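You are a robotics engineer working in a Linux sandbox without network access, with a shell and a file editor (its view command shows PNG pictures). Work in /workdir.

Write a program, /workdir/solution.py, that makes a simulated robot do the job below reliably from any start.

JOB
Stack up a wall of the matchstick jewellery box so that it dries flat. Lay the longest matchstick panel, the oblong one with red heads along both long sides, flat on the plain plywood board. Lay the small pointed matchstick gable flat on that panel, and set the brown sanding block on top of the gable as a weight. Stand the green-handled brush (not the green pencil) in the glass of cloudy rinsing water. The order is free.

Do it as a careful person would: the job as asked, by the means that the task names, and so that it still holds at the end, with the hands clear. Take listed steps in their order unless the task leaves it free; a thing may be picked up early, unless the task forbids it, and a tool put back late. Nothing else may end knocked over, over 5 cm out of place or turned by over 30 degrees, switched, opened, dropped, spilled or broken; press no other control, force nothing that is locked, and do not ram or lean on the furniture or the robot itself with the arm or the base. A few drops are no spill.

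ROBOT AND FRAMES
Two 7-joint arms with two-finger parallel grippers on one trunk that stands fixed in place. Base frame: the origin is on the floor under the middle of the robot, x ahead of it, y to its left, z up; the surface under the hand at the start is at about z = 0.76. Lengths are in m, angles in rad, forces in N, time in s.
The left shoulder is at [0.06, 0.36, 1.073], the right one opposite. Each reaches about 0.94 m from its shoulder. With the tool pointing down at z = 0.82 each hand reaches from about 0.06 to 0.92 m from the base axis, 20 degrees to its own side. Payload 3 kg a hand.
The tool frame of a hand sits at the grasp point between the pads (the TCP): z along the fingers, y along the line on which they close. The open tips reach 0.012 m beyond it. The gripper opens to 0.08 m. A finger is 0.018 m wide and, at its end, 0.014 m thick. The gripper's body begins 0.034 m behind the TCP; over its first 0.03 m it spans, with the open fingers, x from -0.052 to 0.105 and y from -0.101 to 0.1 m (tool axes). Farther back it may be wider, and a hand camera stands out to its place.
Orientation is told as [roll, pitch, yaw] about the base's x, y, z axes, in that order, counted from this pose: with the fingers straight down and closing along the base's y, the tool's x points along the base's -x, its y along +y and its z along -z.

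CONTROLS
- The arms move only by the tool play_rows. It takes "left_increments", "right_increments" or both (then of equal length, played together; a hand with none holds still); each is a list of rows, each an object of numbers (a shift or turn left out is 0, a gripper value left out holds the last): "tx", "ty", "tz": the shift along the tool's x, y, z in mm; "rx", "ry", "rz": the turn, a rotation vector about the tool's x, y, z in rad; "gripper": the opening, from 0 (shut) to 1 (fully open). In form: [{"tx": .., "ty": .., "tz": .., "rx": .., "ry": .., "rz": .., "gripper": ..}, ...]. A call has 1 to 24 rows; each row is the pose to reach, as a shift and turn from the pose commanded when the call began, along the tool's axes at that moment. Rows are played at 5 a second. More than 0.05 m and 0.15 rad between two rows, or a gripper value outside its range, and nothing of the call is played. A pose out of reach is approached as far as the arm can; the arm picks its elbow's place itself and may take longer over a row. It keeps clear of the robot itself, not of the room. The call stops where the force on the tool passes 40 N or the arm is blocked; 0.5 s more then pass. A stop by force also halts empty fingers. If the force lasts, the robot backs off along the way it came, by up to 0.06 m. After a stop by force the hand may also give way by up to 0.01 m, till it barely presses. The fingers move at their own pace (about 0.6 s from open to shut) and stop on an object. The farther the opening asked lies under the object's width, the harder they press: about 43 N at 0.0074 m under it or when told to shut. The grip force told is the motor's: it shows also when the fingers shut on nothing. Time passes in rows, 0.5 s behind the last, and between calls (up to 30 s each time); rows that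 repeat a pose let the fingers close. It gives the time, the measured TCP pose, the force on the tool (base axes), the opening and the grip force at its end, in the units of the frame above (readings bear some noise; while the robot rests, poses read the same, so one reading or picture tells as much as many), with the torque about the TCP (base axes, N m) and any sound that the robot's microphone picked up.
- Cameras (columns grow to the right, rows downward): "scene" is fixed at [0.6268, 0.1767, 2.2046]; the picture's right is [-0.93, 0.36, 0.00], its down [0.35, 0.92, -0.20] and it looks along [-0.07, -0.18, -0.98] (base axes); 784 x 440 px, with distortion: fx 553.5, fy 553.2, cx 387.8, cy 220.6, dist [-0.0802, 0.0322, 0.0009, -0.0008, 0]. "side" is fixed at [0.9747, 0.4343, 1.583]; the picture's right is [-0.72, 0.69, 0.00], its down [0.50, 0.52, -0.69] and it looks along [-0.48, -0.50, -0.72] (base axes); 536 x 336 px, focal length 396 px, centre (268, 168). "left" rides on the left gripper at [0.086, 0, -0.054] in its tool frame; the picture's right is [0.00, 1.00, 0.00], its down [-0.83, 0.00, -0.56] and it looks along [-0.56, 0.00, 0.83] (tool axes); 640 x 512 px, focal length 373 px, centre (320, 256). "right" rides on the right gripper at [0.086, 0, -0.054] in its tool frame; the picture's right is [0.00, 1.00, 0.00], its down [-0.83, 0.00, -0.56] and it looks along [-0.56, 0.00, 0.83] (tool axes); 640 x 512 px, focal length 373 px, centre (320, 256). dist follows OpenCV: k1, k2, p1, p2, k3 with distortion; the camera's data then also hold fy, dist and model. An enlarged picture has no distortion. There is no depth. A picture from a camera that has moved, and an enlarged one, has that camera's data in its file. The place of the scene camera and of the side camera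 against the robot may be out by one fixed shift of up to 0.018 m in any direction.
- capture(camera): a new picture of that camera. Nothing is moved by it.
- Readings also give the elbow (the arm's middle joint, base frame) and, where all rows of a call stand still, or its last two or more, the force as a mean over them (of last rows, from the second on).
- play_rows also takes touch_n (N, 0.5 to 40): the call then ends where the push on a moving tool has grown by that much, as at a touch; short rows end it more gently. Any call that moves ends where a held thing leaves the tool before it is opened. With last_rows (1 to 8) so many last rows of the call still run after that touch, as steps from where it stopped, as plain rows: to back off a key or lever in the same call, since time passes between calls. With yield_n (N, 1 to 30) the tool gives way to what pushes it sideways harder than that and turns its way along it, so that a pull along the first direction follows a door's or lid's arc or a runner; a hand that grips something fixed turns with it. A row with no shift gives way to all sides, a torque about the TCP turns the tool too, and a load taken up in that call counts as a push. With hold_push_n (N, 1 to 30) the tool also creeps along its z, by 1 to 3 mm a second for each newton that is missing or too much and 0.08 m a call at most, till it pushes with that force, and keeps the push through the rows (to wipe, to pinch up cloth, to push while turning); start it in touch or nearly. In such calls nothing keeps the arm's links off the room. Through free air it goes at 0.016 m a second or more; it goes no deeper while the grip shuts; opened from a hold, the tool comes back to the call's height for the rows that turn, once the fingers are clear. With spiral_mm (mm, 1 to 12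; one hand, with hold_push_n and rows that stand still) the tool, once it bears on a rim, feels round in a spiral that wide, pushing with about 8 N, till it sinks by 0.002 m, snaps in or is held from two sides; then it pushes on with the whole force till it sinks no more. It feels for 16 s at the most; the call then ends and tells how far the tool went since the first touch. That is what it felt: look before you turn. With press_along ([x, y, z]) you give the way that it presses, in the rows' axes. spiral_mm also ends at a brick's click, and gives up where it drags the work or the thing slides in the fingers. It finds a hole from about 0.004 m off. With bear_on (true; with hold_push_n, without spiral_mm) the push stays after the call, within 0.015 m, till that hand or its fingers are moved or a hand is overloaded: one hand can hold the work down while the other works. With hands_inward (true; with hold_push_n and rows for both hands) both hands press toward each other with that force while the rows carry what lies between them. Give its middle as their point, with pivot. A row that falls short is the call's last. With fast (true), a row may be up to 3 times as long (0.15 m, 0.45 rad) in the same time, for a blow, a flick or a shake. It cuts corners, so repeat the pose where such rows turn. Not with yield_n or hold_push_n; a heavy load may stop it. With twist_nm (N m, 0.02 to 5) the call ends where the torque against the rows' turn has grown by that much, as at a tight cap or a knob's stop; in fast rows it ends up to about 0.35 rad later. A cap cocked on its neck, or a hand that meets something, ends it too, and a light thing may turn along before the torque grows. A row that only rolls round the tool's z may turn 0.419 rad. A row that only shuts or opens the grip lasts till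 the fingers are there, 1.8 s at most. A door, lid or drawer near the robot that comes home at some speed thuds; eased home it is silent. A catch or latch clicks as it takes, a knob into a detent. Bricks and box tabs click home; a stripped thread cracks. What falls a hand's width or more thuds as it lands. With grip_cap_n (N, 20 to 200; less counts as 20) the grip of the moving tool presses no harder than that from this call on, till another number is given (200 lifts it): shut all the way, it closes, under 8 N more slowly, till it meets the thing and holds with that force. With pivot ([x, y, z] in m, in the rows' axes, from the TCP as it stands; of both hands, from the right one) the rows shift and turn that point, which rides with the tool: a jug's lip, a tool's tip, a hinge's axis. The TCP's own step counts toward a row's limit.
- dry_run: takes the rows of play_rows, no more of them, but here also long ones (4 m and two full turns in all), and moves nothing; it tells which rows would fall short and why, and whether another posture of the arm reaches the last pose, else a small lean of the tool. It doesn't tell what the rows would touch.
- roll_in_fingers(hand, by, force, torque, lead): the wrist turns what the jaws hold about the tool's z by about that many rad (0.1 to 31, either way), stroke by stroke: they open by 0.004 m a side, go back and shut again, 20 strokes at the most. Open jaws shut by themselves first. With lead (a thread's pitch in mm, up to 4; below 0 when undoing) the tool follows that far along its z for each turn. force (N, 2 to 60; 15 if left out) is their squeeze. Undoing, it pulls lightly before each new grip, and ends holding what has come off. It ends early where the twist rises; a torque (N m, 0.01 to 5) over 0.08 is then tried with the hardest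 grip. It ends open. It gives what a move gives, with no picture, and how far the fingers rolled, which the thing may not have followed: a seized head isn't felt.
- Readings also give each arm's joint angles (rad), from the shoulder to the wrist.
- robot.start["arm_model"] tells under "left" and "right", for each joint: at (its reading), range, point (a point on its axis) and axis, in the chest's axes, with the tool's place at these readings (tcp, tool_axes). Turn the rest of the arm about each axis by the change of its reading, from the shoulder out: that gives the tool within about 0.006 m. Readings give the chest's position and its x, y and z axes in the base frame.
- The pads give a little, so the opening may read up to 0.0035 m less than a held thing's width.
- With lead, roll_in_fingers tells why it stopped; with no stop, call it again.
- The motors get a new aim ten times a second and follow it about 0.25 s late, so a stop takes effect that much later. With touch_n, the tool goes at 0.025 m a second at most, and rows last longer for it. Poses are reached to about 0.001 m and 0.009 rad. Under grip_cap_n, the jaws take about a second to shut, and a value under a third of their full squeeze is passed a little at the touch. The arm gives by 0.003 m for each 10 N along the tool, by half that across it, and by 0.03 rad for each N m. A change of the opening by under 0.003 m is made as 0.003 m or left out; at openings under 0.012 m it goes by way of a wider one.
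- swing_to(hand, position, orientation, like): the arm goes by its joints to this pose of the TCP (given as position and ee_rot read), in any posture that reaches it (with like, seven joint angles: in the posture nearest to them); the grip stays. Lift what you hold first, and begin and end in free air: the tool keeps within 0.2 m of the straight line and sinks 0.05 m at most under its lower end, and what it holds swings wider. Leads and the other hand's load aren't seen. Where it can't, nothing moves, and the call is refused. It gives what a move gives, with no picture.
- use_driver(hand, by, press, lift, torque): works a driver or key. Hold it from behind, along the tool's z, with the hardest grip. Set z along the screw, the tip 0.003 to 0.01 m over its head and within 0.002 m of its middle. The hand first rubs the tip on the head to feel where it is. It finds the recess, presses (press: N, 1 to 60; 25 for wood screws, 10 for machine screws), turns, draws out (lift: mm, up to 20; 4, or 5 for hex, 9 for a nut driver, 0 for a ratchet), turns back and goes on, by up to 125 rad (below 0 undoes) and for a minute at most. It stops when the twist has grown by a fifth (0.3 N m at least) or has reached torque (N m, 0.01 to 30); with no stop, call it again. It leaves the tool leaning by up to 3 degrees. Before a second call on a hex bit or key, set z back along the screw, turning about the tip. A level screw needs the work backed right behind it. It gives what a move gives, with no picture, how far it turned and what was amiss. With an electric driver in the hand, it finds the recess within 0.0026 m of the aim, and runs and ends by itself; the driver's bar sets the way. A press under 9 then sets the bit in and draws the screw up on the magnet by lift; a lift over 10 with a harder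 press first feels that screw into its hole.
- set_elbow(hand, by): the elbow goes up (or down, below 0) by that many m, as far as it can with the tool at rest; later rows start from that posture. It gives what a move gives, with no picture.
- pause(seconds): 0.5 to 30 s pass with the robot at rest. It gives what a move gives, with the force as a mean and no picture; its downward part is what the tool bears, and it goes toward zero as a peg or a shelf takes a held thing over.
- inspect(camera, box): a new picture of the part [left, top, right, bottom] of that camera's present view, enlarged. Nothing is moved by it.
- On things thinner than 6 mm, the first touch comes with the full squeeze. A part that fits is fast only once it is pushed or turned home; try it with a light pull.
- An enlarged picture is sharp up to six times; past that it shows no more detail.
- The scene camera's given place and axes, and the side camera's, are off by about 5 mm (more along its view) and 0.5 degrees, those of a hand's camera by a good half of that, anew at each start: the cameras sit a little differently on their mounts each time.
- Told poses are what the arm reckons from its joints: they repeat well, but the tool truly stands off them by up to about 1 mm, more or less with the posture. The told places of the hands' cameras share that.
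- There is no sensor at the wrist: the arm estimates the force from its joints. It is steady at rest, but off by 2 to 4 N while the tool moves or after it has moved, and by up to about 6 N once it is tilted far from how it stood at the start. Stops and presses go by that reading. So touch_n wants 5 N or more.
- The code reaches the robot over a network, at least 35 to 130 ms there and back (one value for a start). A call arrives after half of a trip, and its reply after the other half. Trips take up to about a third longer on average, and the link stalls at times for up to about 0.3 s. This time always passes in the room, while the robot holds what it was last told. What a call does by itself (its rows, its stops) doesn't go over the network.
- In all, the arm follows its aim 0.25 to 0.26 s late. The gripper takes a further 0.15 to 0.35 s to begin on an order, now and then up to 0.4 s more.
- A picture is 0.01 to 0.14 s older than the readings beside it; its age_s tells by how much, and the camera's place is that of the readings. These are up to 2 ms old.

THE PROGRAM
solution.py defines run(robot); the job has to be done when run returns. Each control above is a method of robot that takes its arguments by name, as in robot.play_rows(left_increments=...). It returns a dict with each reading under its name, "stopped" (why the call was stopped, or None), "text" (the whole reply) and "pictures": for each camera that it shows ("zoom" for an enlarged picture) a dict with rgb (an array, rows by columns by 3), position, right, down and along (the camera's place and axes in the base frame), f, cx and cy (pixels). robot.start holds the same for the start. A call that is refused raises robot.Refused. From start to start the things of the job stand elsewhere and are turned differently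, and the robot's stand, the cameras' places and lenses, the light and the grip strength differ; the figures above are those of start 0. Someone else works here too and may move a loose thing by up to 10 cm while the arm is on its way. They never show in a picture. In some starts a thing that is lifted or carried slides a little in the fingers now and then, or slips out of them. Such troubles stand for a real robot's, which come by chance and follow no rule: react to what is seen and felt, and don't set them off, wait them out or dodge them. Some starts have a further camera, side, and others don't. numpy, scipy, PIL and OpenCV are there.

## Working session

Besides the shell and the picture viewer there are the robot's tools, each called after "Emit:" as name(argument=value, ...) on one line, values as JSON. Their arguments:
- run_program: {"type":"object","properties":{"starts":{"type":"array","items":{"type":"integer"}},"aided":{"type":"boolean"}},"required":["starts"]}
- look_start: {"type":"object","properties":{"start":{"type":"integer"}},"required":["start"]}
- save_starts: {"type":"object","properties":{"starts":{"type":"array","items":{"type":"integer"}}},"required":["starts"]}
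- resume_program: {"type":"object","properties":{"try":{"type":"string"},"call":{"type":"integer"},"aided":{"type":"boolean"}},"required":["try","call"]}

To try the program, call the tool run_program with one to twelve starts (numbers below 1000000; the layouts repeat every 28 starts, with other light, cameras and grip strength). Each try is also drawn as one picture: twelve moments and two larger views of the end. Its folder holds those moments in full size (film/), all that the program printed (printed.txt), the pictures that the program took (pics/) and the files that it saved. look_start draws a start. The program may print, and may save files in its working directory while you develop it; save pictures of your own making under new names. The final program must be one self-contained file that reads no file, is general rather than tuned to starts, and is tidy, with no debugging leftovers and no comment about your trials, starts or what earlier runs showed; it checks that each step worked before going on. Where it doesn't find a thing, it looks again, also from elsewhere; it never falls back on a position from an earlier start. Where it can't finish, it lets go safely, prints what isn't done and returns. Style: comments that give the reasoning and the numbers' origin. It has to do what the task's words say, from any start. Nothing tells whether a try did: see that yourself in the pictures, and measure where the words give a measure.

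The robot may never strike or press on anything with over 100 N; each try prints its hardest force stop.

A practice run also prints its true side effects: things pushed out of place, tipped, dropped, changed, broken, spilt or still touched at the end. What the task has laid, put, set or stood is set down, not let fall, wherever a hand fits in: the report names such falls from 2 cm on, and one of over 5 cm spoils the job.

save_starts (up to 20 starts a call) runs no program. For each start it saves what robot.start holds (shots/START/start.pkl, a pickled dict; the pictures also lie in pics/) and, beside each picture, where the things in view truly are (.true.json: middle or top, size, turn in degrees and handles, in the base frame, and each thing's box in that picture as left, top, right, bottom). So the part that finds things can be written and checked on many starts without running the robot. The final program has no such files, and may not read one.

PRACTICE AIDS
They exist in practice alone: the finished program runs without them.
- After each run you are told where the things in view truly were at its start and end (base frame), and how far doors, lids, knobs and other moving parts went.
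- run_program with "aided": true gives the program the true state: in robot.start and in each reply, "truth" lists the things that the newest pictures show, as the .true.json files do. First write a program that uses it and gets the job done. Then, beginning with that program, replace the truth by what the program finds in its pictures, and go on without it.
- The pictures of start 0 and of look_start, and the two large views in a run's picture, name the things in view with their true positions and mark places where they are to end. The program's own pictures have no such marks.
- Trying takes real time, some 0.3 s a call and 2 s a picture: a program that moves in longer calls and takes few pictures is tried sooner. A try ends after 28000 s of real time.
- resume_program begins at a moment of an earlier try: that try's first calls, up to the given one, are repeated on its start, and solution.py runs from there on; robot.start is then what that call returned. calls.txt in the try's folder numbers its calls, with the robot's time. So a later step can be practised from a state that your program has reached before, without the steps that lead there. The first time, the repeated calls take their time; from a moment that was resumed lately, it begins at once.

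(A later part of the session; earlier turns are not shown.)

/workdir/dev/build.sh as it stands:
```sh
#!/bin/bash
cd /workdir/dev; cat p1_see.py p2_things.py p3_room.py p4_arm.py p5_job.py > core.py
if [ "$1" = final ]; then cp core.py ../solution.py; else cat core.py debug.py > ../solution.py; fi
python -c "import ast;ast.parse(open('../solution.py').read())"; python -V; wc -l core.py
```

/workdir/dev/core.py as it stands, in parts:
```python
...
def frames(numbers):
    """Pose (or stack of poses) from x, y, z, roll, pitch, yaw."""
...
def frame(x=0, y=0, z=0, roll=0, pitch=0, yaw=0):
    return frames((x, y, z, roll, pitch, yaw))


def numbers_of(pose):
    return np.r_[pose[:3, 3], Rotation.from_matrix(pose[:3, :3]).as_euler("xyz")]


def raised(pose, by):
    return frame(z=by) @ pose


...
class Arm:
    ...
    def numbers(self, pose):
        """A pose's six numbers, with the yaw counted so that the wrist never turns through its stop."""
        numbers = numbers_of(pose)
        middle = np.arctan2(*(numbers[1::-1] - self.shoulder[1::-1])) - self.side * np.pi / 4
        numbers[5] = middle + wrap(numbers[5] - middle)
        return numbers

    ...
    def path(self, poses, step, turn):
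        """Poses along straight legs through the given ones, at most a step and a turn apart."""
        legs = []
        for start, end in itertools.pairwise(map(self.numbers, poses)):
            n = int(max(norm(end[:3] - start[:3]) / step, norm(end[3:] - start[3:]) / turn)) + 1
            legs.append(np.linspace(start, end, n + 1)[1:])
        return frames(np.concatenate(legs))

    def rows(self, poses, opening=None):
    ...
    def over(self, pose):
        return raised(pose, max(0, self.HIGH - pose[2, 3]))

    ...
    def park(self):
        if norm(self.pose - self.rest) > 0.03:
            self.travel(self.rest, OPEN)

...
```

```bash
cd /workdir/runs/006_start0; ls; cat dbg.txt | cut -c1-230; cat printed.txt
```

```text
calls.txt
dbg.txt
film
film.png
log.pkl
pics
printed.txt
solution.py
   0.0 SURVEY
   8.2   picture 0 right [0.4498 -0.5600 1.1498 | 0.0 25.8 0.0]
  11.3   picture 1 right [0.6802 -0.4190 1.1508 | 0.1 17.3 0.0]
  14.4   picture 2 right [0.6603 -0.1403 1.1489 | 0.0 14.3 0.1]
  16.9   picture 3 right [0.4795 -0.1404 1.1502 | -0.2 25.4 -0.1]
  22.4   picture 4 left [0.4506 0.5602 1.1506 | -0.1 26.1 -0.2]
  25.4   picture 5 left [0.6803 0.4206 1.1501 | -0.1 17.4 0.1]
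  28.5   picture 6 left [0.6602 0.1400 1.1494 | -0.3 14.1 0.1]
  31.0   picture 7 left [0.4799 0.1408 1.1507 | 0.3 25.5 0.0]
  35.2   find board [0.5441 -0.1153 0.7600 | 0.0 0.0 10.0] true [0.545, -0.114, 0.762] yaw -170 tilt 0
  35.2   find panel [0.7501 0.1164 0.7600 | 0.0 0.0 22.1] true [0.75, 0.119, 0.763] yaw -158 tilt 0
  35.2   find gable None true [0.777, -0.21, 0.762] yaw -49 tilt 0
  35.2   find block [0.3942 0.2964 0.7600 | 0.0 0.0 154.5] true [0.393, 0.294, 0.775] yaw -26 tilt 0
  35.2   find glass [0.4095 -0.2537 0.7600 | 0.0 0.0 0.0] true [0.41, -0.252, 0.803] yaw 19 tilt 0
  35.2   find brush [0.6782 -0.4641 0.7600 | 0.0 0.0 -21.8] true [0.678, -0.462, 0.764] yaw -21 tilt 0
  42.5   picture 8 right [0.4505 -0.3995 1.0602 | 0.5 34.4 0.3]
  45.4   picture 9 right [0.6390 -0.5408 1.0996 | -0.1 26.1 -0.1]
  48.5   picture 10 right [0.7206 -0.2796 1.0597 | 0.0 17.2 0.0]
  51.5   picture 11 right [0.6598 -0.0201 1.0595 | 0.0 11.4 -0.1]
  53.8   picture 12 right [0.5007 -0.0300 1.0600 | -0.3 34.1 -0.2]
  61.2   picture 13 left [0.4504 0.4002 1.0600 | -0.2 34.5 0.0]
  64.1   picture 14 left [0.6396 0.5403 1.1003 | 0.1 26.0 0.1]
  67.2   picture 15 left [0.7204 0.2796 1.0603 | 0.1 17.1 0.1]
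  70.3   picture 16 left [0.6596 0.0202 1.0604 | -0.2 11.5 0.1]
  72.7   picture 17 left [0.5004 0.0305 1.0593 | 0.3 34.0 -0.1]
  77.6   find board [0.5441 -0.1153 0.7600 | 0.0 0.0 10.0] true [0.545, -0.114, 0.762] yaw -170 tilt 0
  77.6   find panel [0.7501 0.1164 0.7600 | 0.0 0.0 22.1] true [0.75, 0.119, 0.763] yaw -158 tilt 0
  77.6   find gable [0.7729 -0.2107 0.7600 | 0.0 0.0 -48.4] true [0.777, -0.21, 0.762] yaw -49 tilt 0
  77.6   find block [0.3942 0.2964 0.7600 | 0.0 0.0 154.5] true [0.393, 0.294, 0.775] yaw -26 tilt 0
  77.6   find glass [0.4105 -0.2530 0.7600 | 0.0 0.0 0.0] true [0.41, -0.252, 0.803] yaw 19 tilt 0
  77.6   find brush [0.6782 -0.4641 0.7600 | 0.0 0.0 -21.8] true [0.678, -0.462, 0.764] yaw -21 tilt 0
  92.4   picture 18 right [0.5632 -0.1143 0.9805 | 0.2 17.6 0.0]
  92.4   check board True [0.5448 -0.1149 0.7600 | 0.0 0.0 10.2] d [0.8 0.3 0.  0.  0.  0.2] [1. 1. 1.] [1. 1. 1.] true [0.545, -0.114, 0.762] yaw -170 tilt 0
 100.3   picture 19 right [0.4278 -0.2537 0.9788 | -0.1 17.5 0.2]
 100.3   check glass True [0.4103 -0.2527 0.7600 | 0.0 0.0 0.0] d [0.8 1.  0.  0.  0.  0. ] [0.85 1.  ] [1. 1.] true [0.41, -0.252, 0.803] yaw 19 tilt 0
 103.8   undone ['panel', 'gable', 'block', 'brush'] clutter 65831 [array([0.001, 0.002, 0.002]), array([ 0.002,  0.   , -0.004])]
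 103.8 PLAN panel 0.30 left grip [-0.0200 0.0000 0.0125 | 0.0 0.0 0.0] goal [0.5448 -0.1149 0.7640 | 0.0 0.0 -169.8]
 110.8   picture 20 left [0.7321 0.1087 0.8925 | 0.0 0.1 22.2]
 110.8   check panel True [0.7490 0.1192 0.7600 | 0.0 0.0 23.3] d [0.  3.  0.  0.  0.  1.2] [1.   0.94 0.98 0.98] [1. 1. 1. 1.] true [0.75, 0.119, 0.763] yaw -158 tilt 0
 115.7   play left [0.7307 0.1115 0.7910 | -0.2 -0.2 23.2] op 0.0801 0.0 [-0.7, 1.1, 1.7] {'touch_n': 8} 
 115.7   picture 21 left [0.7307 0.1115 0.7910 | -0.2 -0.2 23.2]
 115.7   check panel False [0.7525 0.1251 0.7600 | 0.0 0.0 23.3] d [ 5.5  4.   0.   0.   0.  -0. ] [-0.28  0.    1.    0.06] [1. 1. 1. 1.] true [0.7, 0.111, 0.763] yaw -158 tilt 0
 115.7   find panel [0.7008 0.1117 0.7600 | 0.0 0.0 21.9] true [0.7, 0.111, 0.763] yaw -158 tilt 0
 115.7 TROUBLE the panel is no longer where it was
 118.0   play left [0.7307 0.1115 0.7912 | -0.2 -0.2 23.2] op 0.0801 0.0 [-0.8, 0.9, 1.8] {} 
 118.0   not reached left [0.7193 0.1191 0.7725 | 0.0 0.0 -158.1] [0.5645 -0.1114 0.7765 | 0.0 0.0 -169.8]
 118.0   not reached left [0.7193 0.1191 0.7725 | 0.0 0.0 -158.1] [0.5251 -0.1185 0.7765 | 0.0 0.0 10.2]
 118.0   not reached right [0.6729 0.1005 0.7725 | 0.0 0.0 21.9] [0.5153 -0.1203 0.7765 | 0.0 0.0 10.2]
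 118.0   not reached left [0.6915 0.1079 0.7725 | 0.0 0.0 21.9] [0.5546 -0.1132 0.7765 | 0.0 0.0 -169.8]
 118.0   not reached left [0.6729 0.1005 0.7725 | 0.0 0.0 21.9] [0.5743 -0.1096 0.7765 | 0.0 0.0 -169.8]
 118.0   not reached left [0.7101 0.1154 0.7725 | 0.0 0.0 -158.1] [0.5546 -0.1132 0.7765 | 0.0 0.0 -169.8]
 118.0   not reached left [0.7286 0.1229 0.7725 | 0.0 0.0 -158.1] [0.5743 -0.1096 0.7765 | 0.0 0.0 -169.8]
 118.0 PLAN panel 0.58 left grip [-0.0100 0.0000 0.0125 | 0.0 0.0 0.0] goal [0.5448 -0.1149 0.7640 | 0.0 0.0 10.2]
 124.7   picture 22 left [0.6916 0.1091 0.8926 | 0.4 -0.2 21.7]
 124.7   check panel True [0.6992 0.1110 0.7600 | 0.0 0.0 23.3] d [-1.7  0.   0.   0.   0.   1.4] [1.   0.99 0.98 1.  ] [1. 1. 1. 1.] true [0.7, 0.111, 0.763] yaw -158 tilt 0
 129.7   play left [0.6899 0.1066 0.7916 | -0.2 -0.1 23.2] op 0.0801 0.0 [-1.4, 1.3, 0.8] {'touch_n': 8} 
 129.7   picture 23 left [0.6899 0.1066 0.7916 | -0.2 -0.1 23.2]
 129.7   check panel True [0.6992 0.1102 0.7600 | 0.0 0.0 22.9] d [-0.3 -0.7  0.   0.   0.  -0.4] [1.   0.99 1.   0.98] [1. 1. 1. 1.] true [0.7, 0.111, 0.763] yaw -158 tilt 0
 131.3   play left [0.6897 0.1058 0.7914 | 0.1 0.2 23.2] op 0.0801 0.1 [-1.0, 1.3, 0.5] {'touch_n': 8} 
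 134.4   play left [0.6905 0.1058 0.7725 | 0.1 0.2 23.2] op 0.0801 0.2 [0.7, 2.6, 0.3] {'touch_n': 5} stopped in row 12 (left hand): the force on the tool changed by as much as was asked; the commanded pose now lies on the row's l
 137.8   play left [0.6895 0.1060 0.7725 | 0.1 0.2 23.2] op 0.0744 20.7 [0.7, 2.5, -0.8] {'grip_cap_n': 20} 
 137.8   picture 24 left [0.6895 0.1060 0.7725 | 0.1 0.2 23.2]
 137.8   check panel True [0.6986 0.1111 0.7600 | 0.0 0.0 22.1] d [-0.2  1.   0.   0.   0.  -0.8] [1. 1. 1. 1.] [0.85 0.5  1.   0.5 ] true [0.7, 0.111, 0.763] yaw -158 tilt 0
 137.8   grip [-0.0103 -0.0013 0.0125 | 0.1 0.2 1.1]
 137.8   route [0.6895 0.1060 0.7975 | 0.1 0.2 23.2] [0.5545 -0.1141 0.7985 | 0.1 0.2 11.3] [0.5348 -0.1180 0.7985 | 0.1 0.2 11.3]
 143.2   picture 25 left [0.5532 -0.1132 0.7990 | 0.0 0.3 11.3]
 143.2   check panel True [0.5631 -0.1102 0.7845 | -0.1 0.1 11.0] d [-0.   0.  -2.   0.   0.   0.8] [0.98 1.   1.  ] [0.88 0.5  1.  ] true [0.565, -0.11, 0.789] yaw -170 tilt 0
 143.2   grip [-0.0104 -0.0011 0.0145 | 0.1 0.2 0.3]  
 143.2   check board True [0.5449 -0.1139 0.7600 | 0.0 0.0 9.8] d [ 0.3  1.   0.   0.   0.  -0.4] [1. 1. 1.] [0.12 0.5  0.12] true [0.545, -0.114, 0.762] yaw -170 tilt 0
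 145.9   play left [0.5359 -0.1174 0.7867 | 0.2 0.1 10.0] op 0.0744 20.6 [-1.0, 0.4, 0.5] {'touch_n': 8} 
 145.9   picture 26 left [0.5359 -0.1174 0.7867 | 0.2 0.1 10.0]
 145.9   check panel True [0.5461 -0.1155 0.7722 | 0.1 -0.1 9.0] d [-0.  -1.   0.   0.   0.  -0.8] [0.99 0.99 1.  ] [0.83 0.5  1.  ] true [0.547, -0.115, 0.777] yaw -171 tilt 0
 145.9   grip [-0.0104 -0.0002 0.0145 | 0.1 0.2 1.1]  
 147.3   play left [0.5342 -0.1155 0.7867 | -0.2 0.4 10.8] op 0.0744 20.4 [0.6, 0.8, 0.8] {'touch_n': 8} 
 149.7   play left [0.5348 -0.1154 0.7766 | -0.2 0.3 10.8] op 0.0744 20.7 [0.1, 1.9, -0.6] {'touch_n': 5} stopped in row 9 (left hand): the force on the tool changed by as much as was asked; the commanded pose now lies on the row'
 152.1   play left [0.5349 -0.1154 0.7766 | -0.2 0.3 10.8] op 0.0801 0.1 [0.3, 1.7, -0.6] {} 
 153.9   picture 27 left [0.5339 -0.1156 0.8866 | -0.2 0.3 10.8]
 153.9   check panel True [0.5455 -0.1133 0.7640 | 0.0 0.0 9.2] d [ 0.8  0.5  0.   0.   0.  -0.6] [1.   0.94 1.  ] [1. 1. 1.] true [0.546, -0.113, 0.767] yaw -170 tilt 0
 153.9   not reached right [0.7783 -0.2058 0.7725 | 0.0 0.0 131.6] [0.5461 -0.1165 0.7815 | 0.0 0.0 9.2]
 153.9   not reached right [0.7783 -0.2058 0.7725 | 0.0 0.0 -48.4] [0.5450 -0.1101 0.7815 | 0.0 0.0 9.2]
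 153.9   not reached right [0.7783 -0.2058 0.7725 | 0.0 0.0 131.6] [0.5450 -0.1101 0.7815 | 0.0 0.0 -170.8]
 153.9   not reached right [0.7783 -0.2058 0.7725 | 0.0 0.0 -48.4] [0.5461 -0.1165 0.7815 | 0.0 0.0 -170.8]
 153.9   not reached right [0.7783 -0.2058 0.7732 | 0.0 4.6 131.6] [0.5461 -0.1165 0.7822 | 0.0 4.6 9.2]
 153.9   not reached right [0.7783 -0.2058 0.7732 | 0.0 -4.6 131.6] [0.5461 -0.1165 0.7822 | -0.0 -4.6 9.2]
 153.9   not reached right [0.7783 -0.2058 0.7725 | 0.0 0.0 131.6] [0.5486 -0.1144 0.7815 | 0.0 0.0 69.2]
 153.9   not reached right [0.7783 -0.2058 0.7732 | -0.0 4.6 -48.4] [0.5450 -0.1101 0.7822 | -0.0 4.6 9.2]
 153.9   not reached right [0.7783 -0.2058 0.7732 | 0.0 -4.6 -48.4] [0.5450 -0.1101 0.7822 | 0.0 -4.6 9.2]
 153.9   not reached right [0.7783 -0.2058 0.7725 | 0.0 0.0 131.6] [0.5488 -0.1128 0.7815 | 0.0 0.0 99.2]
 153.9   not reached right [0.7783 -0.2058 0.7725 | 0.0 0.0 131.6] [0.5476 -0.1158 0.7815 | 0.0 0.0 39.2]
 153.9   not reached right [0.7783 -0.2058 0.7725 | 0.0 0.0 -48.4] [0.5425 -0.1121 0.7815 | 0.0 0.0 69.2]
 153.9 PLAN gable None
 153.9   not reached right [0.7783 -0.2058 0.7725 | 0.0 0.0 131.6] [0.5663 0.0564 0.7725 | 0.0 0.0 60.0]
 153.9   not reached right [0.7783 -0.2058 0.7725 | 0.0 0.0 131.6] [0.5363 0.0564 0.7725 | 0.0 0.0 60.0]
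 153.9   not reached right [0.7783 -0.2058 0.7725 | 0.0 0.0 131.6] [0.5663 0.0636 0.7725 | 0.0 0.0 120.0]
 153.9   not reached right [0.7783 -0.2058 0.7725 | 0.0 0.0 131.6] [0.5363 0.0636 0.7725 | 0.0 0.0 120.0]
 153.9   not reached right [0.7783 -0.2058 0.7725 | 0.0 0.0 -48.4] [0.5537 0.0636 0.7725 | 0.0 0.0 60.0]
 153.9   not reached right [0.7783 -0.2058 0.7725 | 0.0 0.0 -48.4] [0.5237 0.0636 0.7725 | 0.0 0.0 60.0]
 153.9   not reached right [0.7783 -0.2058 0.7725 | 0.0 0.0 -48.4] [0.5537 0.0564 0.7725 | 0.0 0.0 120.0]
 153.9   not reached right [0.7783 -0.2058 0.7725 | 0.0 0.0 -48.4] [0.5237 0.0564 0.7725 | 0.0 0.0 120.0]
 153.9   not reached right [0.7783 -0.2058 0.7725 | 0.0 0.0 131.6] [0.5600 0.0527 0.7725 | 0.0 0.0 -0.0]
 153.9   not reached right [0.7783 -0.2058 0.7725 | 0.0 0.0 131.6] [0.5300 0.0527 0.7725 | 0.0 0.0 -0.0]
 153.9   not reached right [0.7783 -0.2058 0.7725 | 0.0 0.0 131.6] [0.5600 0.0673 0.7725 | 0.0 0.0 180.0]
 153.9   not reached right [0.7783 -0.2058 0.7725 | 0.0 0.0 131.6] [0.5300 0.0673 0.7725 | 0.0 0.0 180.0]
 153.9 PLAN gable None
 153.9   not reached right [0.6318 -0.4455 0.7725 | 0.0 0.0 -21.8] [0.3702 -0.2527 0.9055 | 0.0 62.0 0.0]
 153.9   not reached right [0.6225 -0.4418 0.7725 | 0.0 0.0 -21.8] [0.3655 -0.2527 0.9143 | 0.0 62.0 0.0]
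 153.9   not reached right [0.6411 -0.4492 0.7725 | 0.0 0.0 -21.8] [0.3749 -0.2527 0.8967 | 0.0 62.0 0.0]
 153.9   not reached right [0.6133 -0.4380 0.7725 | 0.0 0.0 -21.8] [0.3608 -0.2527 0.9231 | 0.0 62.0 0.0]
 153.9   not reached right [0.6318 -0.4455 0.7725 | 0.0 0.0 -21.8] [0.3716 -0.2631 0.9055 | -0.0 62.0 15.0]
 153.9   not reached right [0.6225 -0.4418 0.7725 | 0.0 0.0 -21.8] [0.3670 -0.2643 0.9143 | -0.0 62.0 15.0]
 153.9 PLAN brush 0.76 right grip [-0.0500 0.0000 0.0125 | 0.0 0.0 0.0] goal [0.3836 -0.2456 0.8555 | 0.0 62.0 -15.0]
 170.4   picture 28 right [0.6320 -0.4453 0.8918 | 0.1 0.1 -21.8]
 170.4   check brush True [0.6790 -0.4628 0.7600 | 0.0 0.0 -21.8] d [ 0.3  1.5  0.   0.   0.  -0. ] [1. 1. 1.] [1. 1. 1.] true [0.678, -0.462, 0.764] yaw -21 tilt 0
 175.3   play right [0.6330 -0.4452 0.7942 | -0.2 -0.2 -21.9] op 0.0204 0.0 [-0.4, -0.3, -1.1] {'touch_n': 8} 
 175.3   picture 29 right [0.6330 -0.4452 0.7942 | -0.2 -0.2 -21.9]
 175.3   check brush True [0.6833 -0.4656 0.7600 | 0.0 0.0 -23.7] d [ 5.  -1.   0.   0.   0.  -1.8] [1. 1. 0.] [1. 1. 0.] true [0.678, -0.462, 0.764] yaw -21 tilt 0
 176.6   play right [0.6371 -0.4453 0.7928 | -0.2 -0.2 -23.8] op 0.0204 0.1 [-2.2, 0.4, -0.4] {'touch_n': 8} 
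 176.6   picture 30 right [0.6371 -0.4453 0.7928 | -0.2 -0.2 -23.8]
 176.6   check brush False [0.6818 -0.4619 0.7600 | 0.0 0.0 -19.4] d [-2.9  2.8  0.   0.   0.   4.2] [1. 1. 0.] [1.   1.   0.34] true [0.678, -0.462, 0.764] yaw -21 tilt 0
 176.6   find brush None true [0.678, -0.462, 0.764] yaw -21 tilt 0
 176.6 TROUBLE the brush is no longer where it was
 179.0   play right [0.6371 -0.4453 0.7929 | -0.2 -0.2 -23.7] op 0.0204 0.0 [-2.3, 0.4, -0.3] {} 
 179.0 SURVEY
 185.8   picture 31 right [0.4495 -0.5589 1.1491 | -0.1 26.2 0.1]
 188.8   picture 32 right [0.6807 -0.4205 1.1505 | 0.2 17.1 0.2]
 191.9   picture 33 right [0.6593 -0.1395 1.1500 | -0.3 14.2 -0.3]
 194.5   picture 34 right [0.4796 -0.1409 1.1497 | 0.2 25.6 0.2]
 199.8   picture 35 left [0.4498 0.5595 1.1496 | 0.3 25.9 0.3]
 202.9   picture 36 left [0.6797 0.4191 1.1497 | 0.0 17.3 -0.3]
 206.0   picture 37 left [0.6608 0.1405 1.1509 | -0.1 14.4 0.1]
 208.5   picture 38 left [0.4795 0.1394 1.1501 | 0.1 25.7 0.0]
 212.6   find board None true [0.546, -0.115, 0.762] yaw -170 tilt 0
 212.6   find panel [0.5466 -0.1137 0.7640 | 0.0 0.0 9.6] true [0.546, -0.113, 0.767] yaw -170 tilt 0
 212.6   find gable None true [0.777, -0.21, 0.762] yaw -49 tilt 0
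 212.6   find block [0.3941 0.2962 0.7600 | 0.0 0.0 154.5] true [0.393, 0.294, 0.775] yaw -26 tilt 0
 212.6   find glass [0.4100 -0.2530 0.7600 | 0.0 0.0 0.0] true [0.41, -0.252, 0.803] yaw 19 tilt 0
 212.6   find brush [0.6782 -0.4641 0.7600 | 0.0 0.0 -22.0] true [0.678, -0.462, 0.764] yaw -21 tilt 0
 222.0   picture 39 right [0.4299 -0.2523 0.9801 | 0.0 17.1 0.0]
 222.0   check glass True [0.4108 -0.2527 0.7600 | 0.0 0.0 0.0] d [0.5 0.  0.  0.  0.  0. ] [0.76 1.  ] [1. 1.] true [0.41, -0.252, 0.803] yaw 19 tilt 0
 225.7   undone ['gable', 'block', 'brush'] clutter 73921 [array([0.001, 0.002, 0.002]), array([ 0.002,  0.   , -0.004])]
 225.7 PLAN gable 0.24 right grip [0.0000 0.0073 0.0125 | 0.0 0.0 180.0] goal [0.5449 -0.1093 0.7690 | 0.0 0.0 -170.8]
 235.9   picture 40 right [0.7786 -0.2063 0.8932 | 0.1 -0.1 131.3]
 235.9   check gable True [0.7721 -0.2097 0.7600 | 0.0 0.0 -49.6] d [-1.2  0.   0.   0.   0.  -1.2] [0.96 1.   0.9 ] [1. 1. 1.] true [0.777, -0.21, 0.762] yaw -49 tilt 0
 241.0   play right [0.7771 -0.2054 0.7893 | 0.1 -0.1 130.8] op 0.0660 0.2 [-0.1, -0.8, 0.3] {'touch_n': 8} 
 241.0   picture 41 right [0.7771 -0.2054 0.7893 | 0.1 -0.1 130.8]
 241.0   check gable True [0.7721 -0.2094 0.7600 | 0.0 0.0 -49.2] d [-0.3  0.2  0.   0.   0.   0.4] [0.95 1.   1.  ] [1. 1. 1.] true [0.777, -0.21, 0.762] yaw -49 tilt 0
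 242.3   play right [0.7771 -0.2044 0.7893 | 0.1 -0.1 130.8] op 0.0660 0.0 [-0.5, -0.9, -0.2] {'touch_n': 8} 
 245.4   play right [0.7781 -0.2044 0.7725 | 0.1 -0.1 130.8] op 0.0660 0.0 [-0.1, 0.0, -0.2] {'touch_n': 5} stopped in row 11 (right hand): the force on the tool changed by as much as was asked; the commanded pose now lies on the 
 249.4   play right [0.7778 -0.2041 0.7727 | 0.1 -0.1 130.8] op 0.0492 20.8 [-0.6, -0.2, -0.6] {'grip_cap_n': 20} 
 249.4   picture 42 right [0.7778 -0.2041 0.7727 | 0.1 -0.1 130.8]
 249.4   check gable True [0.7720 -0.2085 0.7600 | 0.0 0.0 -50.0] d [-0.7  0.5  0.   0.   0.  -0.8] [0.93 0.99 1.  ] [0.95 1.   0.25] true [0.777, -0.21, 0.762] yaw -49 tilt 0
 249.4   grip [0.0004 0.0072 0.0127 | 0.1 -0.1 -179.2]
 249.4   route [0.7778 -0.2041 0.7977 | 0.1 -0.1 130.8] [0.5457 -0.1165 0.8037 | 0.1 -0.1 10.0] [0.5457 -0.1165 0.8037 | 0.1 -0.1 10.0]
 259.8   picture 43 right [0.5461 -0.1167 0.8033 | -0.1 -0.4 10.2]
 259.8   check gable True [0.5491 -0.1098 0.7877 | 0.1 2.6 -167.9] d [-3.7  0.9 -2.9 -0.1  2.4  2.7] [0.96 1.  ] [0.95 1.  ] true [0.541, -0.114, 0.792] yaw -170 tilt 0
 259.8   grip [0.0037 0.0061 0.0158 | -0.1 2.2 178.1]  
 259.8   check panel True [0.5496 -0.1128 0.7640 | 0.0 0.0 9.2] d [ 4.1 -0.2  0.   0.   0.  -0. ] [1.   0.99 1.  ] [0.66 1.   0.47] true [0.546, -0.113, 0.767] yaw -170 tilt 0
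 262.5   play right [0.5457 -0.1156 0.7931 | -0.2 2.3 7.4] op 0.0492 20.8 [0.4, 0.6, 0.3] {'touch_n': 8} 
 262.5   picture 44 right [0.5457 -0.1156 0.7931 | -0.2 2.3 7.4]
 262.5   check gable True [0.5499 -0.1092 0.7753 | 0.1 1.5 -169.9] d [-1.5  0.5 -2.   0.   1.6  0.8] [0.96 1.  ] [0.95 1.  ] true [0.541, -0.112, 0.782] yaw -173 tilt 2
 262.5   grip [0.0048 0.0056 0.0179 | -0.1 3.8 177.3]  
 263.9   play right [0.5457 -0.1153 0.7952 | -0.0 3.7 6.5] op 0.0492 20.4 [0.3, 0.2, -0.7] {'touch_n': 8} 
 266.2   play right [0.5456 -0.1150 0.7822 | 0.0 3.7 6.6] op 0.0495 21.3 [-0.1, -0.3, 0.5] {'touch_n': 5} stopped in row 9 (right hand): the force on the tool changed by as much as was asked; the commanded pose now lies on the row
 268.6   play right [0.5456 -0.1150 0.7822 | -0.0 3.7 6.5] op 0.0663 0.1 [0.1, -0.3, 0.0] {} 
 270.4   picture 45 right [0.5451 -0.1156 0.8916 | -0.0 3.7 6.5]
 270.4   check gable True [0.5438 -0.1082 0.7690 | 0.0 0.0 -173.1] d [ 5.  -1.5  0.   0.   0.  -2.4] [0.95 1.  ] [1. 1.] true [0.54, -0.112, 0.771] yaw -174 tilt 0
 270.4 PLAN block 0.20 right grip [0.0000 0.0000 0.0200 | 0.0 0.0 0.0] goal [0.5438 -0.1082 0.7720 | 0.0 0.0 6.9]
 282.2   picture 46 right [0.3945 0.2965 0.9003 | 0.0 0.0 154.6]
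 282.2   check block True [0.3928 0.2940 0.7600 | 0.0 0.0 153.7] d [ 0.2  2.7  0.   0.   0.  -0.8] [1. 1. 1.] [1. 1. 1.] true [0.393, 0.294, 0.775] yaw -26 tilt 0
 286.2   play right [0.3920 0.2941 0.8237 | 0.0 0.0 153.6] op 0.0801 0.0 [-0.9, 0.1, 1.3] {'touch_n': 8} 
 286.2   picture 47 right [0.3920 0.2941 0.8237 | 0.0 0.0 153.6]
 286.2   check block True [0.3922 0.2945 0.7600 | 0.0 0.0 153.7] d [ 0.8 -0.3  0.   0.   0.   0. ] [1. 1. 1.] [1. 1. 1.] true [0.393, 0.294, 0.775] yaw -26 tilt 0
 287.5   play right [0.3925 0.2947 0.8238 | 0.1 0.0 153.6] op 0.0801 0.1 [-0.7, 0.3, 0.6] {'touch_n': 8} 
 292.5   play right [0.3922 0.2951 0.7806 | 0.1 0.0 153.6] op 0.0801 0.0 [-0.8, -0.4, 1.0] {'touch_n': 5} 
 295.3   play right [0.3922 0.2951 0.7805 | 0.1 0.0 153.7] op 0.0621 25.2 [-0.8, -0.6, 1.2] {'grip_cap_n': 30} 
 295.3   picture 48 right [0.3922 0.2951 0.7805 | 0.1 0.0 153.7]
 295.3   check block True [0.3929 0.2948 0.7600 | 0.0 0.0 153.7] d [-0.5 -0.5  0.   0.   0.   0. ] [1. 1. 1.] [0.38 0.5  0.71] true [0.393, 0.294, 0.775] yaw -26 tilt 0
 295.3   grip [0.0008 0.0000 0.0205 | 0.1 0.0 0.0]
 295.3   route [0.3922 0.2951 0.8055 | 0.1 0.0 153.7] [0.6041 -0.1009 0.8145 | 0.1 0.0 6.9] [0.5445 -0.1081 0.8145 | 0.1 0.0 6.9]
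 307.3   picture 49 right [0.6027 -0.1015 0.8141 | -0.0 0.1 6.8]
 307.3   check block True [0.5980 -0.1019 0.7961 | -0.2 5.3 6.2] d [-3.9  0.2  2.5 -0.1  5.2 -0.5] [0.9  0.41 1.  ] [0.5  0.5  0.71] true [0.601, -0.102, 0.809] yaw -173 tilt 0
 307.3   grip [0.0030 -0.0002 0.0183 | 0.1 -5.2 0.5]  
 307.3   check gable True [0.5436 -0.1075 0.7690 | 0.0 0.0 -172.3] d [ 0.  -0.7  0.   0.   0.   0.8] [0.92 1.  ] [0.48 0.4 ] true [0.54, -0.112, 0.771] yaw -174 tilt 0
 310.6   play right [0.5472 -0.1073 0.7990 | 0.2 -5.1 8.1] op 0.0621 26.1 [-0.5, 0.4, 0.2] {'touch_n': 8} 
 310.6   picture 50 right [0.5472 -0.1073 0.7990 | 0.2 -5.1 8.1]
 310.6   check block False [0.5394 -0.1084 0.7778 | 0.0 -4.8 8.6] d [-4.8 -0.3 -2.9 -0.1 -4.9  1. ] [ 1.   -0.03  1.  ] [0.5  0.5  0.79] true [0.546, -0.107, 0.793] yaw -172 tilt 5
 311.9   play right [0.5461 -0.1069 0.7976 | 0.2 -5.1 8.2] op 0.0621 26.4 [-0.6, 0.7, -0.2] {'touch_n': 8} 
 313.1   play right [0.5458 -0.1068 0.7958 | 0.3 -5.0 8.2] op 0.0621 26.0 [-0.6, 0.5, 0.4] {'touch_n': 5} stopped in row 3 (right hand): the force on the tool changed by as much as was asked; the commanded pose now lies on the row
 315.3   play right [0.5458 -0.1067 0.7958 | 0.0 -5.5 8.2] op 0.0801 0.0 [-0.5, 0.4, 0.3] {} 
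 317.0   picture 51 right [0.5461 -0.1073 0.9055 | 0.0 -5.5 8.2]
 317.0   check block True [0.5455 -0.1078 0.7720 | 0.0 0.0 9.0] d [ 1.8 -0.5  0.   0.   0.   1.3] [0.78 0.56 1.  ] [1. 1. 1.] true [0.545, -0.107, 0.787] yaw -171 tilt 0
 317.0 PLAN brush 0.34 right grip [-0.0600 0.0000 0.0125 | 0.0 0.0 0.0] goal [0.3831 -0.2527 0.8555 | 0.0 62.0 0.0]
 324.1   picture 52 right [0.6223 -0.4416 0.8919 | -0.2 -0.1 -22.1]
 324.1   check brush True [0.6803 -0.4630 0.7600 | 0.0 0.0 -20.3] d [1.5 1.7 0.  0.  0.  1.7] [1. 1. 1.] [1. 1. 1.] true [0.678, -0.462, 0.764] yaw -21 tilt 0
 329.0   play right [0.6236 -0.4421 0.7936 | 0.2 0.0 -20.2] op 0.0201 0.0 [0.9, -1.0, 0.3] {'touch_n': 8} 
 329.0   picture 53 right [0.6236 -0.4421 0.7936 | 0.2 0.0 -20.2]
 329.0   check brush True [0.6876 -0.4657 0.7600 | 0.0 0.0 -22.9] d [ 7.8  0.1  0.   0.   0.  -2.6] [0.98 0.87 0.  ] [1. 1. 0.] true [0.678, -0.462, 0.764] yaw -21 tilt 0
 330.3   play right [0.6330 -0.4425 0.7939 | -0.1 0.0 -22.6] op 0.0201 0.0 [-0.1, 0.0, -0.7] {'touch_n': 8} 
 330.3   picture 54 right [0.6330 -0.4425 0.7939 | -0.1 0.0 -22.6]
 330.3   check brush True [0.6827 -0.4650 0.7600 | 0.0 0.0 -23.7] d [-4.8 -1.3  0.   0.   0.  -0.8] [1. 1. 0.] [1. 1. 0.] true [0.678, -0.462, 0.764] yaw -21 tilt 0
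 331.6   play right [0.6272 -0.4408 0.7936 | 0.0 0.0 -23.9] op 0.0201 0.1 [1.3, -0.5, -0.8] {'touch_n': 8} 
 331.6   picture 55 right [0.6272 -0.4408 0.7936 | 0.0 0.0 -23.9]
 331.6   check brush True [0.6811 -0.4614 0.7600 | 0.0 0.0 -19.3] d [-2.9  2.6  0.   0.   0.   4.4] [0.97 0.95 0.  ] [1. 1. 0.] true [0.678, -0.462, 0.764] yaw -21 tilt 0
 333.0   play right [0.6244 -0.4419 0.7935 | -0.1 -0.0 -19.4] op 0.0201 0.2 [1.3, 0.0, -0.1] {'touch_n': 8} 
 333.0 TROUBLE the brush does not lie still
 335.0   play right [0.6244 -0.4418 0.7934 | -0.1 -0.0 -19.4] op 0.0201 0.1 [1.3, 0.1, -0.2] {} 
 335.0 PLAN brush 0.59 right grip [-0.0400 0.0000 0.0125 | 0.0 0.0 0.0] goal [0.3831 -0.2527 0.8555 | 0.0 62.0 0.0]
 340.9   picture 56 right [0.6441 -0.4481 0.8921 | 0.2 0.1 -19.2]
 340.9   check brush True [0.6795 -0.4626 0.7600 | 0.0 0.0 -21.5] d [-1.2 -1.7  0.   0.   0.  -2.3] [1. 1. 1.] [1. 1. 1.] true [0.678, -0.462, 0.764] yaw -21 tilt 0
 345.8   play right [0.6428 -0.4488 0.7937 | 0.0 -0.2 -21.7] op 0.0201 0.0 [-0.6, 0.9, 0.6] {'touch_n': 8} 
 345.8   picture 57 right [0.6428 -0.4488 0.7937 | 0.0 -0.2 -21.7]
 345.8   check brush True [0.6850 -0.4637 0.7600 | 0.0 0.0 -20.6] d [5.5 1.  0.  0.  0.  0.9] [1. 1. 1.] [1. 1. 1.] true [0.678, -0.462, 0.764] yaw -21 tilt 0
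 347.1   play right [0.6474 -0.4495 0.7938 | 0.1 -0.2 -20.8] op 0.0201 0.1 [-0.8, 0.1, -0.3] {'touch_n': 8} 
 347.1   picture 58 right [0.6474 -0.4495 0.7938 | 0.1 -0.2 -20.8]
 347.1   check brush True [0.6850 -0.4648 0.7600 | 0.0 0.0 -23.1] d [ 0.5 -1.   0.   0.   0.  -2.4] [1.   1.   0.97] [1. 1. 1.] true [0.678, -0.462, 0.764] yaw -21 tilt 0
 348.4   play right [0.6475 -0.4489 0.7929 | 0.1 0.1 -22.5] op 0.0201 0.0 [-0.9, 0.0, -0.2] {'touch_n': 8} 
 348.4   picture 59 right [0.6475 -0.4489 0.7929 | 0.1 0.1 -22.5]
 348.4   check brush True [0.6849 -0.4650 0.7600 | 0.0 0.0 -23.1] d [ 0.  -0.3  0.   0.   0.   0. ] [1.   0.99 1.  ] [1. 1. 1.] true [0.678, -0.462, 0.764] yaw -21 tilt 0
 349.7   play right [0.6483 -0.4493 0.7941 | -0.4 0.1 -23.5] op 0.0201 0.0 [-1.3, -0.1, -0.5] {'touch_n': 8} 
 353.0   play right [0.6489 -0.4494 0.7726 | -0.4 0.1 -23.5] op 0.0201 0.0 [-0.6, -0.8, 0.3] {'touch_n': 5} stopped in row 13 (right hand): the force on the tool changed by as much as was asked; the commanded pose now lies on the 
 356.1   play right [0.6489 -0.4494 0.7726 | -0.4 0.1 -23.5] op 0.0057 42.8 [-0.5, -0.7, 0.1] {'grip_cap_n': 40} 
 356.1   picture 60 right [0.6489 -0.4494 0.7726 | -0.4 0.1 -23.5]
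 356.1   check brush True [0.6776 -0.4619 0.7600 | 0.0 0.0 -23.4] d [-8.   0.   0.   0.   0.  -0.3] [0.94 1.   0.  ] [0.47 0.5  0.  ] true [0.678, -0.462, 0.764] yaw -23 tilt 0
 356.1   grip [-0.0313 0.0001 0.0126 | -0.4 0.1 -0.1]
 364.2   route [0.6489 -0.4494 0.7976 | -0.4 0.1 -23.5] [0.5044 -0.3510 0.9810 | -0.5 31.1 -11.9] [0.3599 -0.2526 0.9810 | -0.7 62.1 -0.3]
 372.9   picture 61 left [0.4121 0.0660 1.0618 | 0.2 -33.4 -89.7]
 372.9   glass from the side [1.25 0.   2.  ] [0.634 0.682] [0.938 1.   ]
 372.9   grip [-0.0312 0.0001 0.0120 | -0.4 0.4 -0.1] true [0.367, -0.253, 0.948] yaw 0 tilt 62 [0.3636 -0.2531 0.9470 | 0.4 61.7 0.5]
 374.3   play right [0.3595 -0.2528 0.9807 | -0.3 62.1 0.2] op 0.0057 43.1 [-0.3, 1.0, 0.4] {'touch_n': 6} 
 374.3   picture 62 left [0.4121 0.0660 1.0618 | 0.2 -33.4 -89.7]
 374.3   grip [-0.0310 0.0001 0.0117 | -0.4 0.4 -0.1] true [0.367, -0.253, 0.949] yaw 0 tilt 62 [0.3638 -0.2528 0.9479 | 0.4 61.7 0.5]
 376.9   play right [0.3652 -0.2533 0.9400 | -1.3 62.3 -0.7] op 0.0057 43.5 [-1.4, 0.7, 1.3] {'touch_n': 6} 
 376.9   picture 63 left [0.4121 0.0660 1.0618 | 0.2 -33.4 -89.7]
 376.9   grip [-0.0327 0.0001 0.0114 | -0.4 0.3 -0.1] true [0.372, -0.253, 0.908] yaw -1 tilt 62 [0.3705 -0.2536 0.9057 | -0.7 62.0 -0.4]
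 379.9   play right [0.3772 -0.2520 0.8903 | -1.3 62.4 -1.1] op 0.0057 42.7 [-0.5, 0.0, 1.6] {'touch_n': 6} 
 382.2   play right [0.3774 -0.2520 0.8900 | -1.0 62.6 -0.8] op 0.0297 0.1 [-1.3, 0.5, 1.2] {} 
 383.8   picture 64 left [0.4121 0.0660 1.0618 | 0.2 -33.4 -89.7]
 383.8   picture 65 right [0.4391 -0.2519 0.9218 | -1.0 62.6 -0.8]
 383.8   find_standing [0.3809 -0.2507 0.8441 | 0.0 54.0 -4.0] true [0.382, -0.25, 0.846] yaw -4 tilt 54
 392.2 SURVEY
 398.2   picture 66 right [0.4505 -0.5600 1.1493 | -0.1 25.9 -0.1]
 401.4   picture 67 right [0.6791 -0.4188 1.1504 | -0.1 17.3 0.0]
 404.5   picture 68 right [0.6594 -0.1405 1.1497 | -0.1 14.1 -0.0]
 407.0   picture 69 right [0.4794 -0.1407 1.1503 | 0.2 25.6 0.3]
 412.3   picture 70 left [0.4495 0.5604 1.1500 | -0.2 26.0 0.1]
 415.4   picture 71 left [0.6799 0.4192 1.1502 | -0.0 17.1 -0.1]
 418.5   picture 72 left [0.6608 0.1401 1.1490 | 0.5 14.2 0.0]
 421.0   picture 73 left [0.4799 0.1396 1.1499 | -0.3 25.6 0.1]
 425.1   find board None true [0.546, -0.114, 0.762] yaw -170 tilt 0
 425.1   find panel None true [0.546, -0.112, 0.767] yaw -170 tilt 0
 425.1   find gable None true [0.541, -0.112, 0.771] yaw -174 tilt 0
 425.1   find block None true [0.545, -0.107, 0.787] yaw -171 tilt 0
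 425.1   find glass [0.4098 -0.2535 0.7600 | 0.0 0.0 0.0] true [0.41, -0.252, 0.803] yaw 19 tilt 0
 425.1   find brush None true [0.382, -0.25, 0.846] yaw -4 tilt 54
 425.1   find_standing [0.3809 -0.2507 0.8441 | 0.0 54.0 -4.0] true [0.382, -0.25, 0.846] yaw -4 tilt 54
 425.1   undone [] clutter 83145 [array([0.001, 0.002, 0.002]), array([ 0.002,  0.   , -0.004])]
 425.1 END cpu 40
Trying again: the panel is no longer where it was.
Trying again: the brush is no longer where it was.
Trying again: the brush does not lie still.
All done.
```

```bash
cd /workdir/runs/006_start0; grep -n dry calls.txt | head -8 | cut -c1-700; ls pics | head; ls film
```

```text
49:49 104.2 s dry_run
56:56 118.5 s dry_run
57:57 118.5 s dry_run
58:58 118.6 s dry_run
59:59 118.7 s dry_run
60:60 118.8 s dry_run
61:61 118.9 s dry_run
62:62 119.1 s dry_run
000_left.json
000_left.png
000_right.json
000_right.png
000_scene.json
000_scene.png
000_side.json
000_side.png
005_right.json
005_right.png
00_0s.png
01_21s.png
02_48s.png
03_67s.png
04_109s.png
05_130s.png
06_162s.png
07_194s.png
08_249s.png
09_292s.png
10_366s.png
11_425s.png
```

```bash
cd /workdir/runs/006_start0; sed -n 74,86p calls.txt | cut -c1-160; cd /workdir/dev; ./build.sh; cat core.py > ../solution.py; cat >> ../solution.py <<'EOF'

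def run(robot):
    R, L = Arm(robot, "right", -1), Arm(robot, "left", 1)
    print(numbers_of(R.pose), numbers_of(L.pose))
    take = frame(0.7783, -0.2058, 0.7725, yaw=np.radians(131.6)); put = frame(0.5461, -0.1165, 0.7815, yaw=np.radians(9.2))
    way = [R.over(take), take, raised(take, 0.05), raised(put, 0.05), put]
    r = robot.dry_run(**R.rows(R.path([R.pose, *way], 0.4, 1.0)))
    print(r["text"][:900]); print({k: v for k, v in r.items() if k not in ("text", "pictures")}.keys())
    L.park()
    r = robot.dry_run(**R.rows(R.path([R.pose, *way], 0.4, 1.0)))
    print(r["text"][:900])
EOF
```

```text
74 137.9 s capture
75 139.6 s play_rows
76 143.2 s play_rows
77 143.3 s capture
78 144.7 s play_rows
79 145.9 s play_rows
80 146.0 s capture
81 147.3 s play_rows
82 149.7 s play_rows
83 152.1 s play_rows
84 153.9 s play_rows
85 154.0 s capture
86 154.2 s dry_run
Python 3.13.15
1049 core.py
```

Emit:
resume_program(try="006_start0", call=84)

```text
start 0: the program ran to its end; ended at 163 s after 5 calls; force stops 0; side effects: none; picture: runs/007_start0/film.png
truly, at the start (base frame, m): long matchstick panel middle [0.75, 0.119, 0.763], turned -163.0 degrees; plywood base middle [0.545, -0.114, 0.762], turned -170.0 degrees; matchstick gable middle [0.777, -0.21, 0.762], turned 29.0 degrees; sanding block middle [0.393, 0.294, 0.775], turned -26.0 degrees; glue brush middle [0.678, -0.462, 0.764], turned -21.0 degrees; water glass top [0.41, -0.252, 0.769], turned 19.0 degrees; rinsing glass middle [0.41, -0.252, 0.803], turned 19.0 degrees; match middle [0.656, 0.274, 0.761], turned -43.0 degrees; match middle [0.63, 0.29, 0.761], turned -71.0 degrees; match middle [0.616, 0.301, 0.761], turned -66.0 degrees; match middle [0.626, 0.306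, 0.764], turned 33.0 degrees; match middle [0.687, 0.274, 0.761], turned -114.0 degrees; match middle [0.674, 0.289, 0.761], turned 106.0 degrees; match middle [0.678, 0.296, 0.764], turned 84.0 degrees; match middle [0.636, 0.323, 0.764], turned 7.0 degrees; match middle [0.636, 0.318, 0.761], turned 113.0 degrees
truly, at the end (base frame, m): long matchstick panel middle [0.546, -0.113, 0.767], turned -175.0 degrees; plywood base middle [0.546, -0.115, 0.762], turned -170.0 degrees; matchstick gable middle [0.777, -0.21, 0.762], turned 29.0 degrees; sanding block middle [0.393, 0.294, 0.775], turned -26.0 degrees; glue brush middle [0.678, -0.462, 0.764], turned -21.0 degrees; water glass top [0.41, -0.252, 0.769], turned 19.0 degrees; spray bottle trigger middle [0.776, -0.657, 0.985], turned to -0.0 degrees (shut 0.0, open 20.0); matchbox middle [0.645, 0.445, 0.767], turned 8.0 degrees; sponge middle [0.665, -0.675, 0.776]; blue matchbox tray middle [0.645, 0.445, 0.764], slid to 0.0 (shut 0.0, open 0.04)
truly, parts that move: spray bottle trigger turns from 0 (shut) to 20 (open) degrees: -0 at the start, -0 to -0 on the way, -0 at the end; blue matchbox tray slides from 0 (shut) to 40 (open) mm: 0 at the start, 0 to 0 on the way, 0 at the end; desk fan vanes turns from 0 (shut) to 180 (open) degrees: 0 at the start, 0 to 0 on the way, 0 at the end; tweezer leg turns from 0 (shut) to 4 (open) degrees: -0 at the start, -0 to -0 on the way, -0 at the end
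[ 0.449  -0.5607  1.1501  0.002   0.447   0.003 ] [ 0.5338 -0.1157  0.8866 -0.004   0.005   0.189 ]
right hand would fall short: row 6, 7, 8, 9 (row 6: the arm would meet the other arm; short by 0.027 m and 0.227 rad; no clear posture reaches the last pose from here)
dict_keys(['stopped', 'right hand would fall short'])
every row is in reach
```

```bash
cd /workdir/dev; cat core.py > ../solution.py; cat >> ../solution.py <<'EOF'

def run(robot):
    R, L = Arm(robot, "right", -1), Arm(robot, "left", 1)
    print(numbers_of(R.pose), numbers_of(L.pose))
    d = np.radians
    for k in range(2):
      for take, put in (((0.7193, 0.1191, 0.7725, 0, 0, d(-158.1)), (0.5645, -0.1114, 0.7765, 0, 0, d(-169.8))),
                      ((0.7193, 0.1191, 0.7725, 0, 0, d(-158.1)), (0.5251, -0.1185, 0.7765, 0, 0, d(10.2))),
                      ((0.6915, 0.1079, 0.7725, 0, 0, d(21.9)), (0.5546, -0.1132, 0.7765, 0, 0, d(-169.8)))):
        take, put = frames(take), frames(put)
        way = [L.over(take), take, raised(take, 0.05), raised(put, 0.05), put]
        P = L.path([L.pose, *way], 0.4, 1.0)
        r = robot.dry_run(**L.rows(P))
        print(len(P), [int(np.degrees(L.numbers(p)[5])) for p in P], r["text"][:400])
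      L.park()
EOF
```

```text
(no output)
```

Emit:
resume_program(try="006_start0", call=55)

```text
start 0: the program ran to its end; ended at 126 s after 8 calls; force stops 0; side effects: none; picture: runs/008_start0/film.png
truly, at the start (base frame, m): long matchstick panel middle [0.75, 0.119, 0.763], turned -163.0 degrees; plywood base middle [0.545, -0.114, 0.762], turned -170.0 degrees; matchstick gable middle [0.777, -0.21, 0.762], turned 29.0 degrees; sanding block middle [0.393, 0.294, 0.775], turned -26.0 degrees; glue brush middle [0.678, -0.462, 0.764], turned -21.0 degrees; water glass top [0.41, -0.252, 0.769], turned 19.0 degrees; rinsing glass middle [0.41, -0.252, 0.803], turned 19.0 degrees; match middle [0.656, 0.274, 0.761], turned -43.0 degrees; match middle [0.63, 0.29, 0.761], turned -71.0 degrees; match middle [0.616, 0.301, 0.761], turned -66.0 degrees; match middle [0.626, 0.306, 0.764], turned 33.0 degrees; match middle [0.687, 0.274, 0.761], turned -114.0 degrees; match middle [0.674, 0.289, 0.761], turned 106.0 degrees; match middle [0.678, 0.296, 0.764], turned 84.0 degrees; match middle [0.636, 0.323, 0.764], turned 7.0 degrees; match middle [0.636, 0.318, 0.761], turned 113.0 degrees
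truly, at the end (base frame, m): long matchstick panel middle [0.7, 0.111, 0.763], turned -163.0 degrees; plywood base middle [0.545, -0.114, 0.762], turned -170.0 degrees; matchstick gable middle [0.777, -0.21, 0.762], turned 29.0 degrees; sanding block middle [0.393, 0.294, 0.775], turned -26.0 degrees; glue brush middle [0.678, -0.462, 0.764], turned -21.0 degrees; water glass top [0.41, -0.252, 0.769], turned 19.0 degrees; spray bottle trigger middle [0.776, -0.657, 0.985], turned to -0.0 degrees (shut 0.0, open 20.0); matchbox middle [0.645, 0.445, 0.767], turned 8.0 degrees; sponge middle [0.665, -0.675, 0.776]; blue matchbox tray middle [0.645, 0.445, 0.764], slid to 0.0 (shut 0.0, open 0.04)
truly, parts that move: spray bottle trigger turns from 0 (shut) to 20 (open) degrees: -0 at the start, -0 to -0 on the way, -0 at the end; blue matchbox tray slides from 0 (shut) to 40 (open) mm: 0 at the start, 0 to 0 on the way, 0 at the end; desk fan vanes turns from 0 (shut) to 180 (open) degrees: 0 at the start, 0 to 0 on the way, 0 at the end; tweezer leg turns from 0 (shut) to 4 (open) degrees: -0 at the start, -0 to -0 on the way, -0 at the end
[ 4.491e-01 -5.606e-01  1.150e+00  1.000e-03  4.470e-01  4.000e-03] [ 0.7305  0.1116  0.7912 -0.004  -0.004   0.405 ]
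8 [-22, -67, -112, -158, -158, -158, -169, -169] left hand would fall short: row 4, 5, 6, 7, 8 (row 4: joint 7 at its end (1 is at the shoulder); short by 0.011 m and 1.239 rad; another posture of the arm reaches the last pose)
10 [-22, -67, -112, -158, -158, -158, -101, -45, 10, 10] left hand would fall short: row 4, 5, 6, 7 (row 4: joint 7 at its end (1 is at the shoulder); short by 0.011 m and 1.239 rad; another posture of the arm reaches the last pose)
8 [21, 21, 21, -26, -73, -121, -169, -169] left hand would fall short: row 7, 8 (row 7: joint 7 at its end (1 is at the shoulder); short by 0.016 m and 1.361 rad; another posture of the arm reaches the last pose)
7 [-52, -105, -158, -158, -158, -169, -169] every row is in reach
9 [-52, -105, -158, -158, -158, -101, -45, 10, 10] every row is in reach
9 [11, 21, 21, 21, -26, -73, -121, -169, -169] every row is in reach
```

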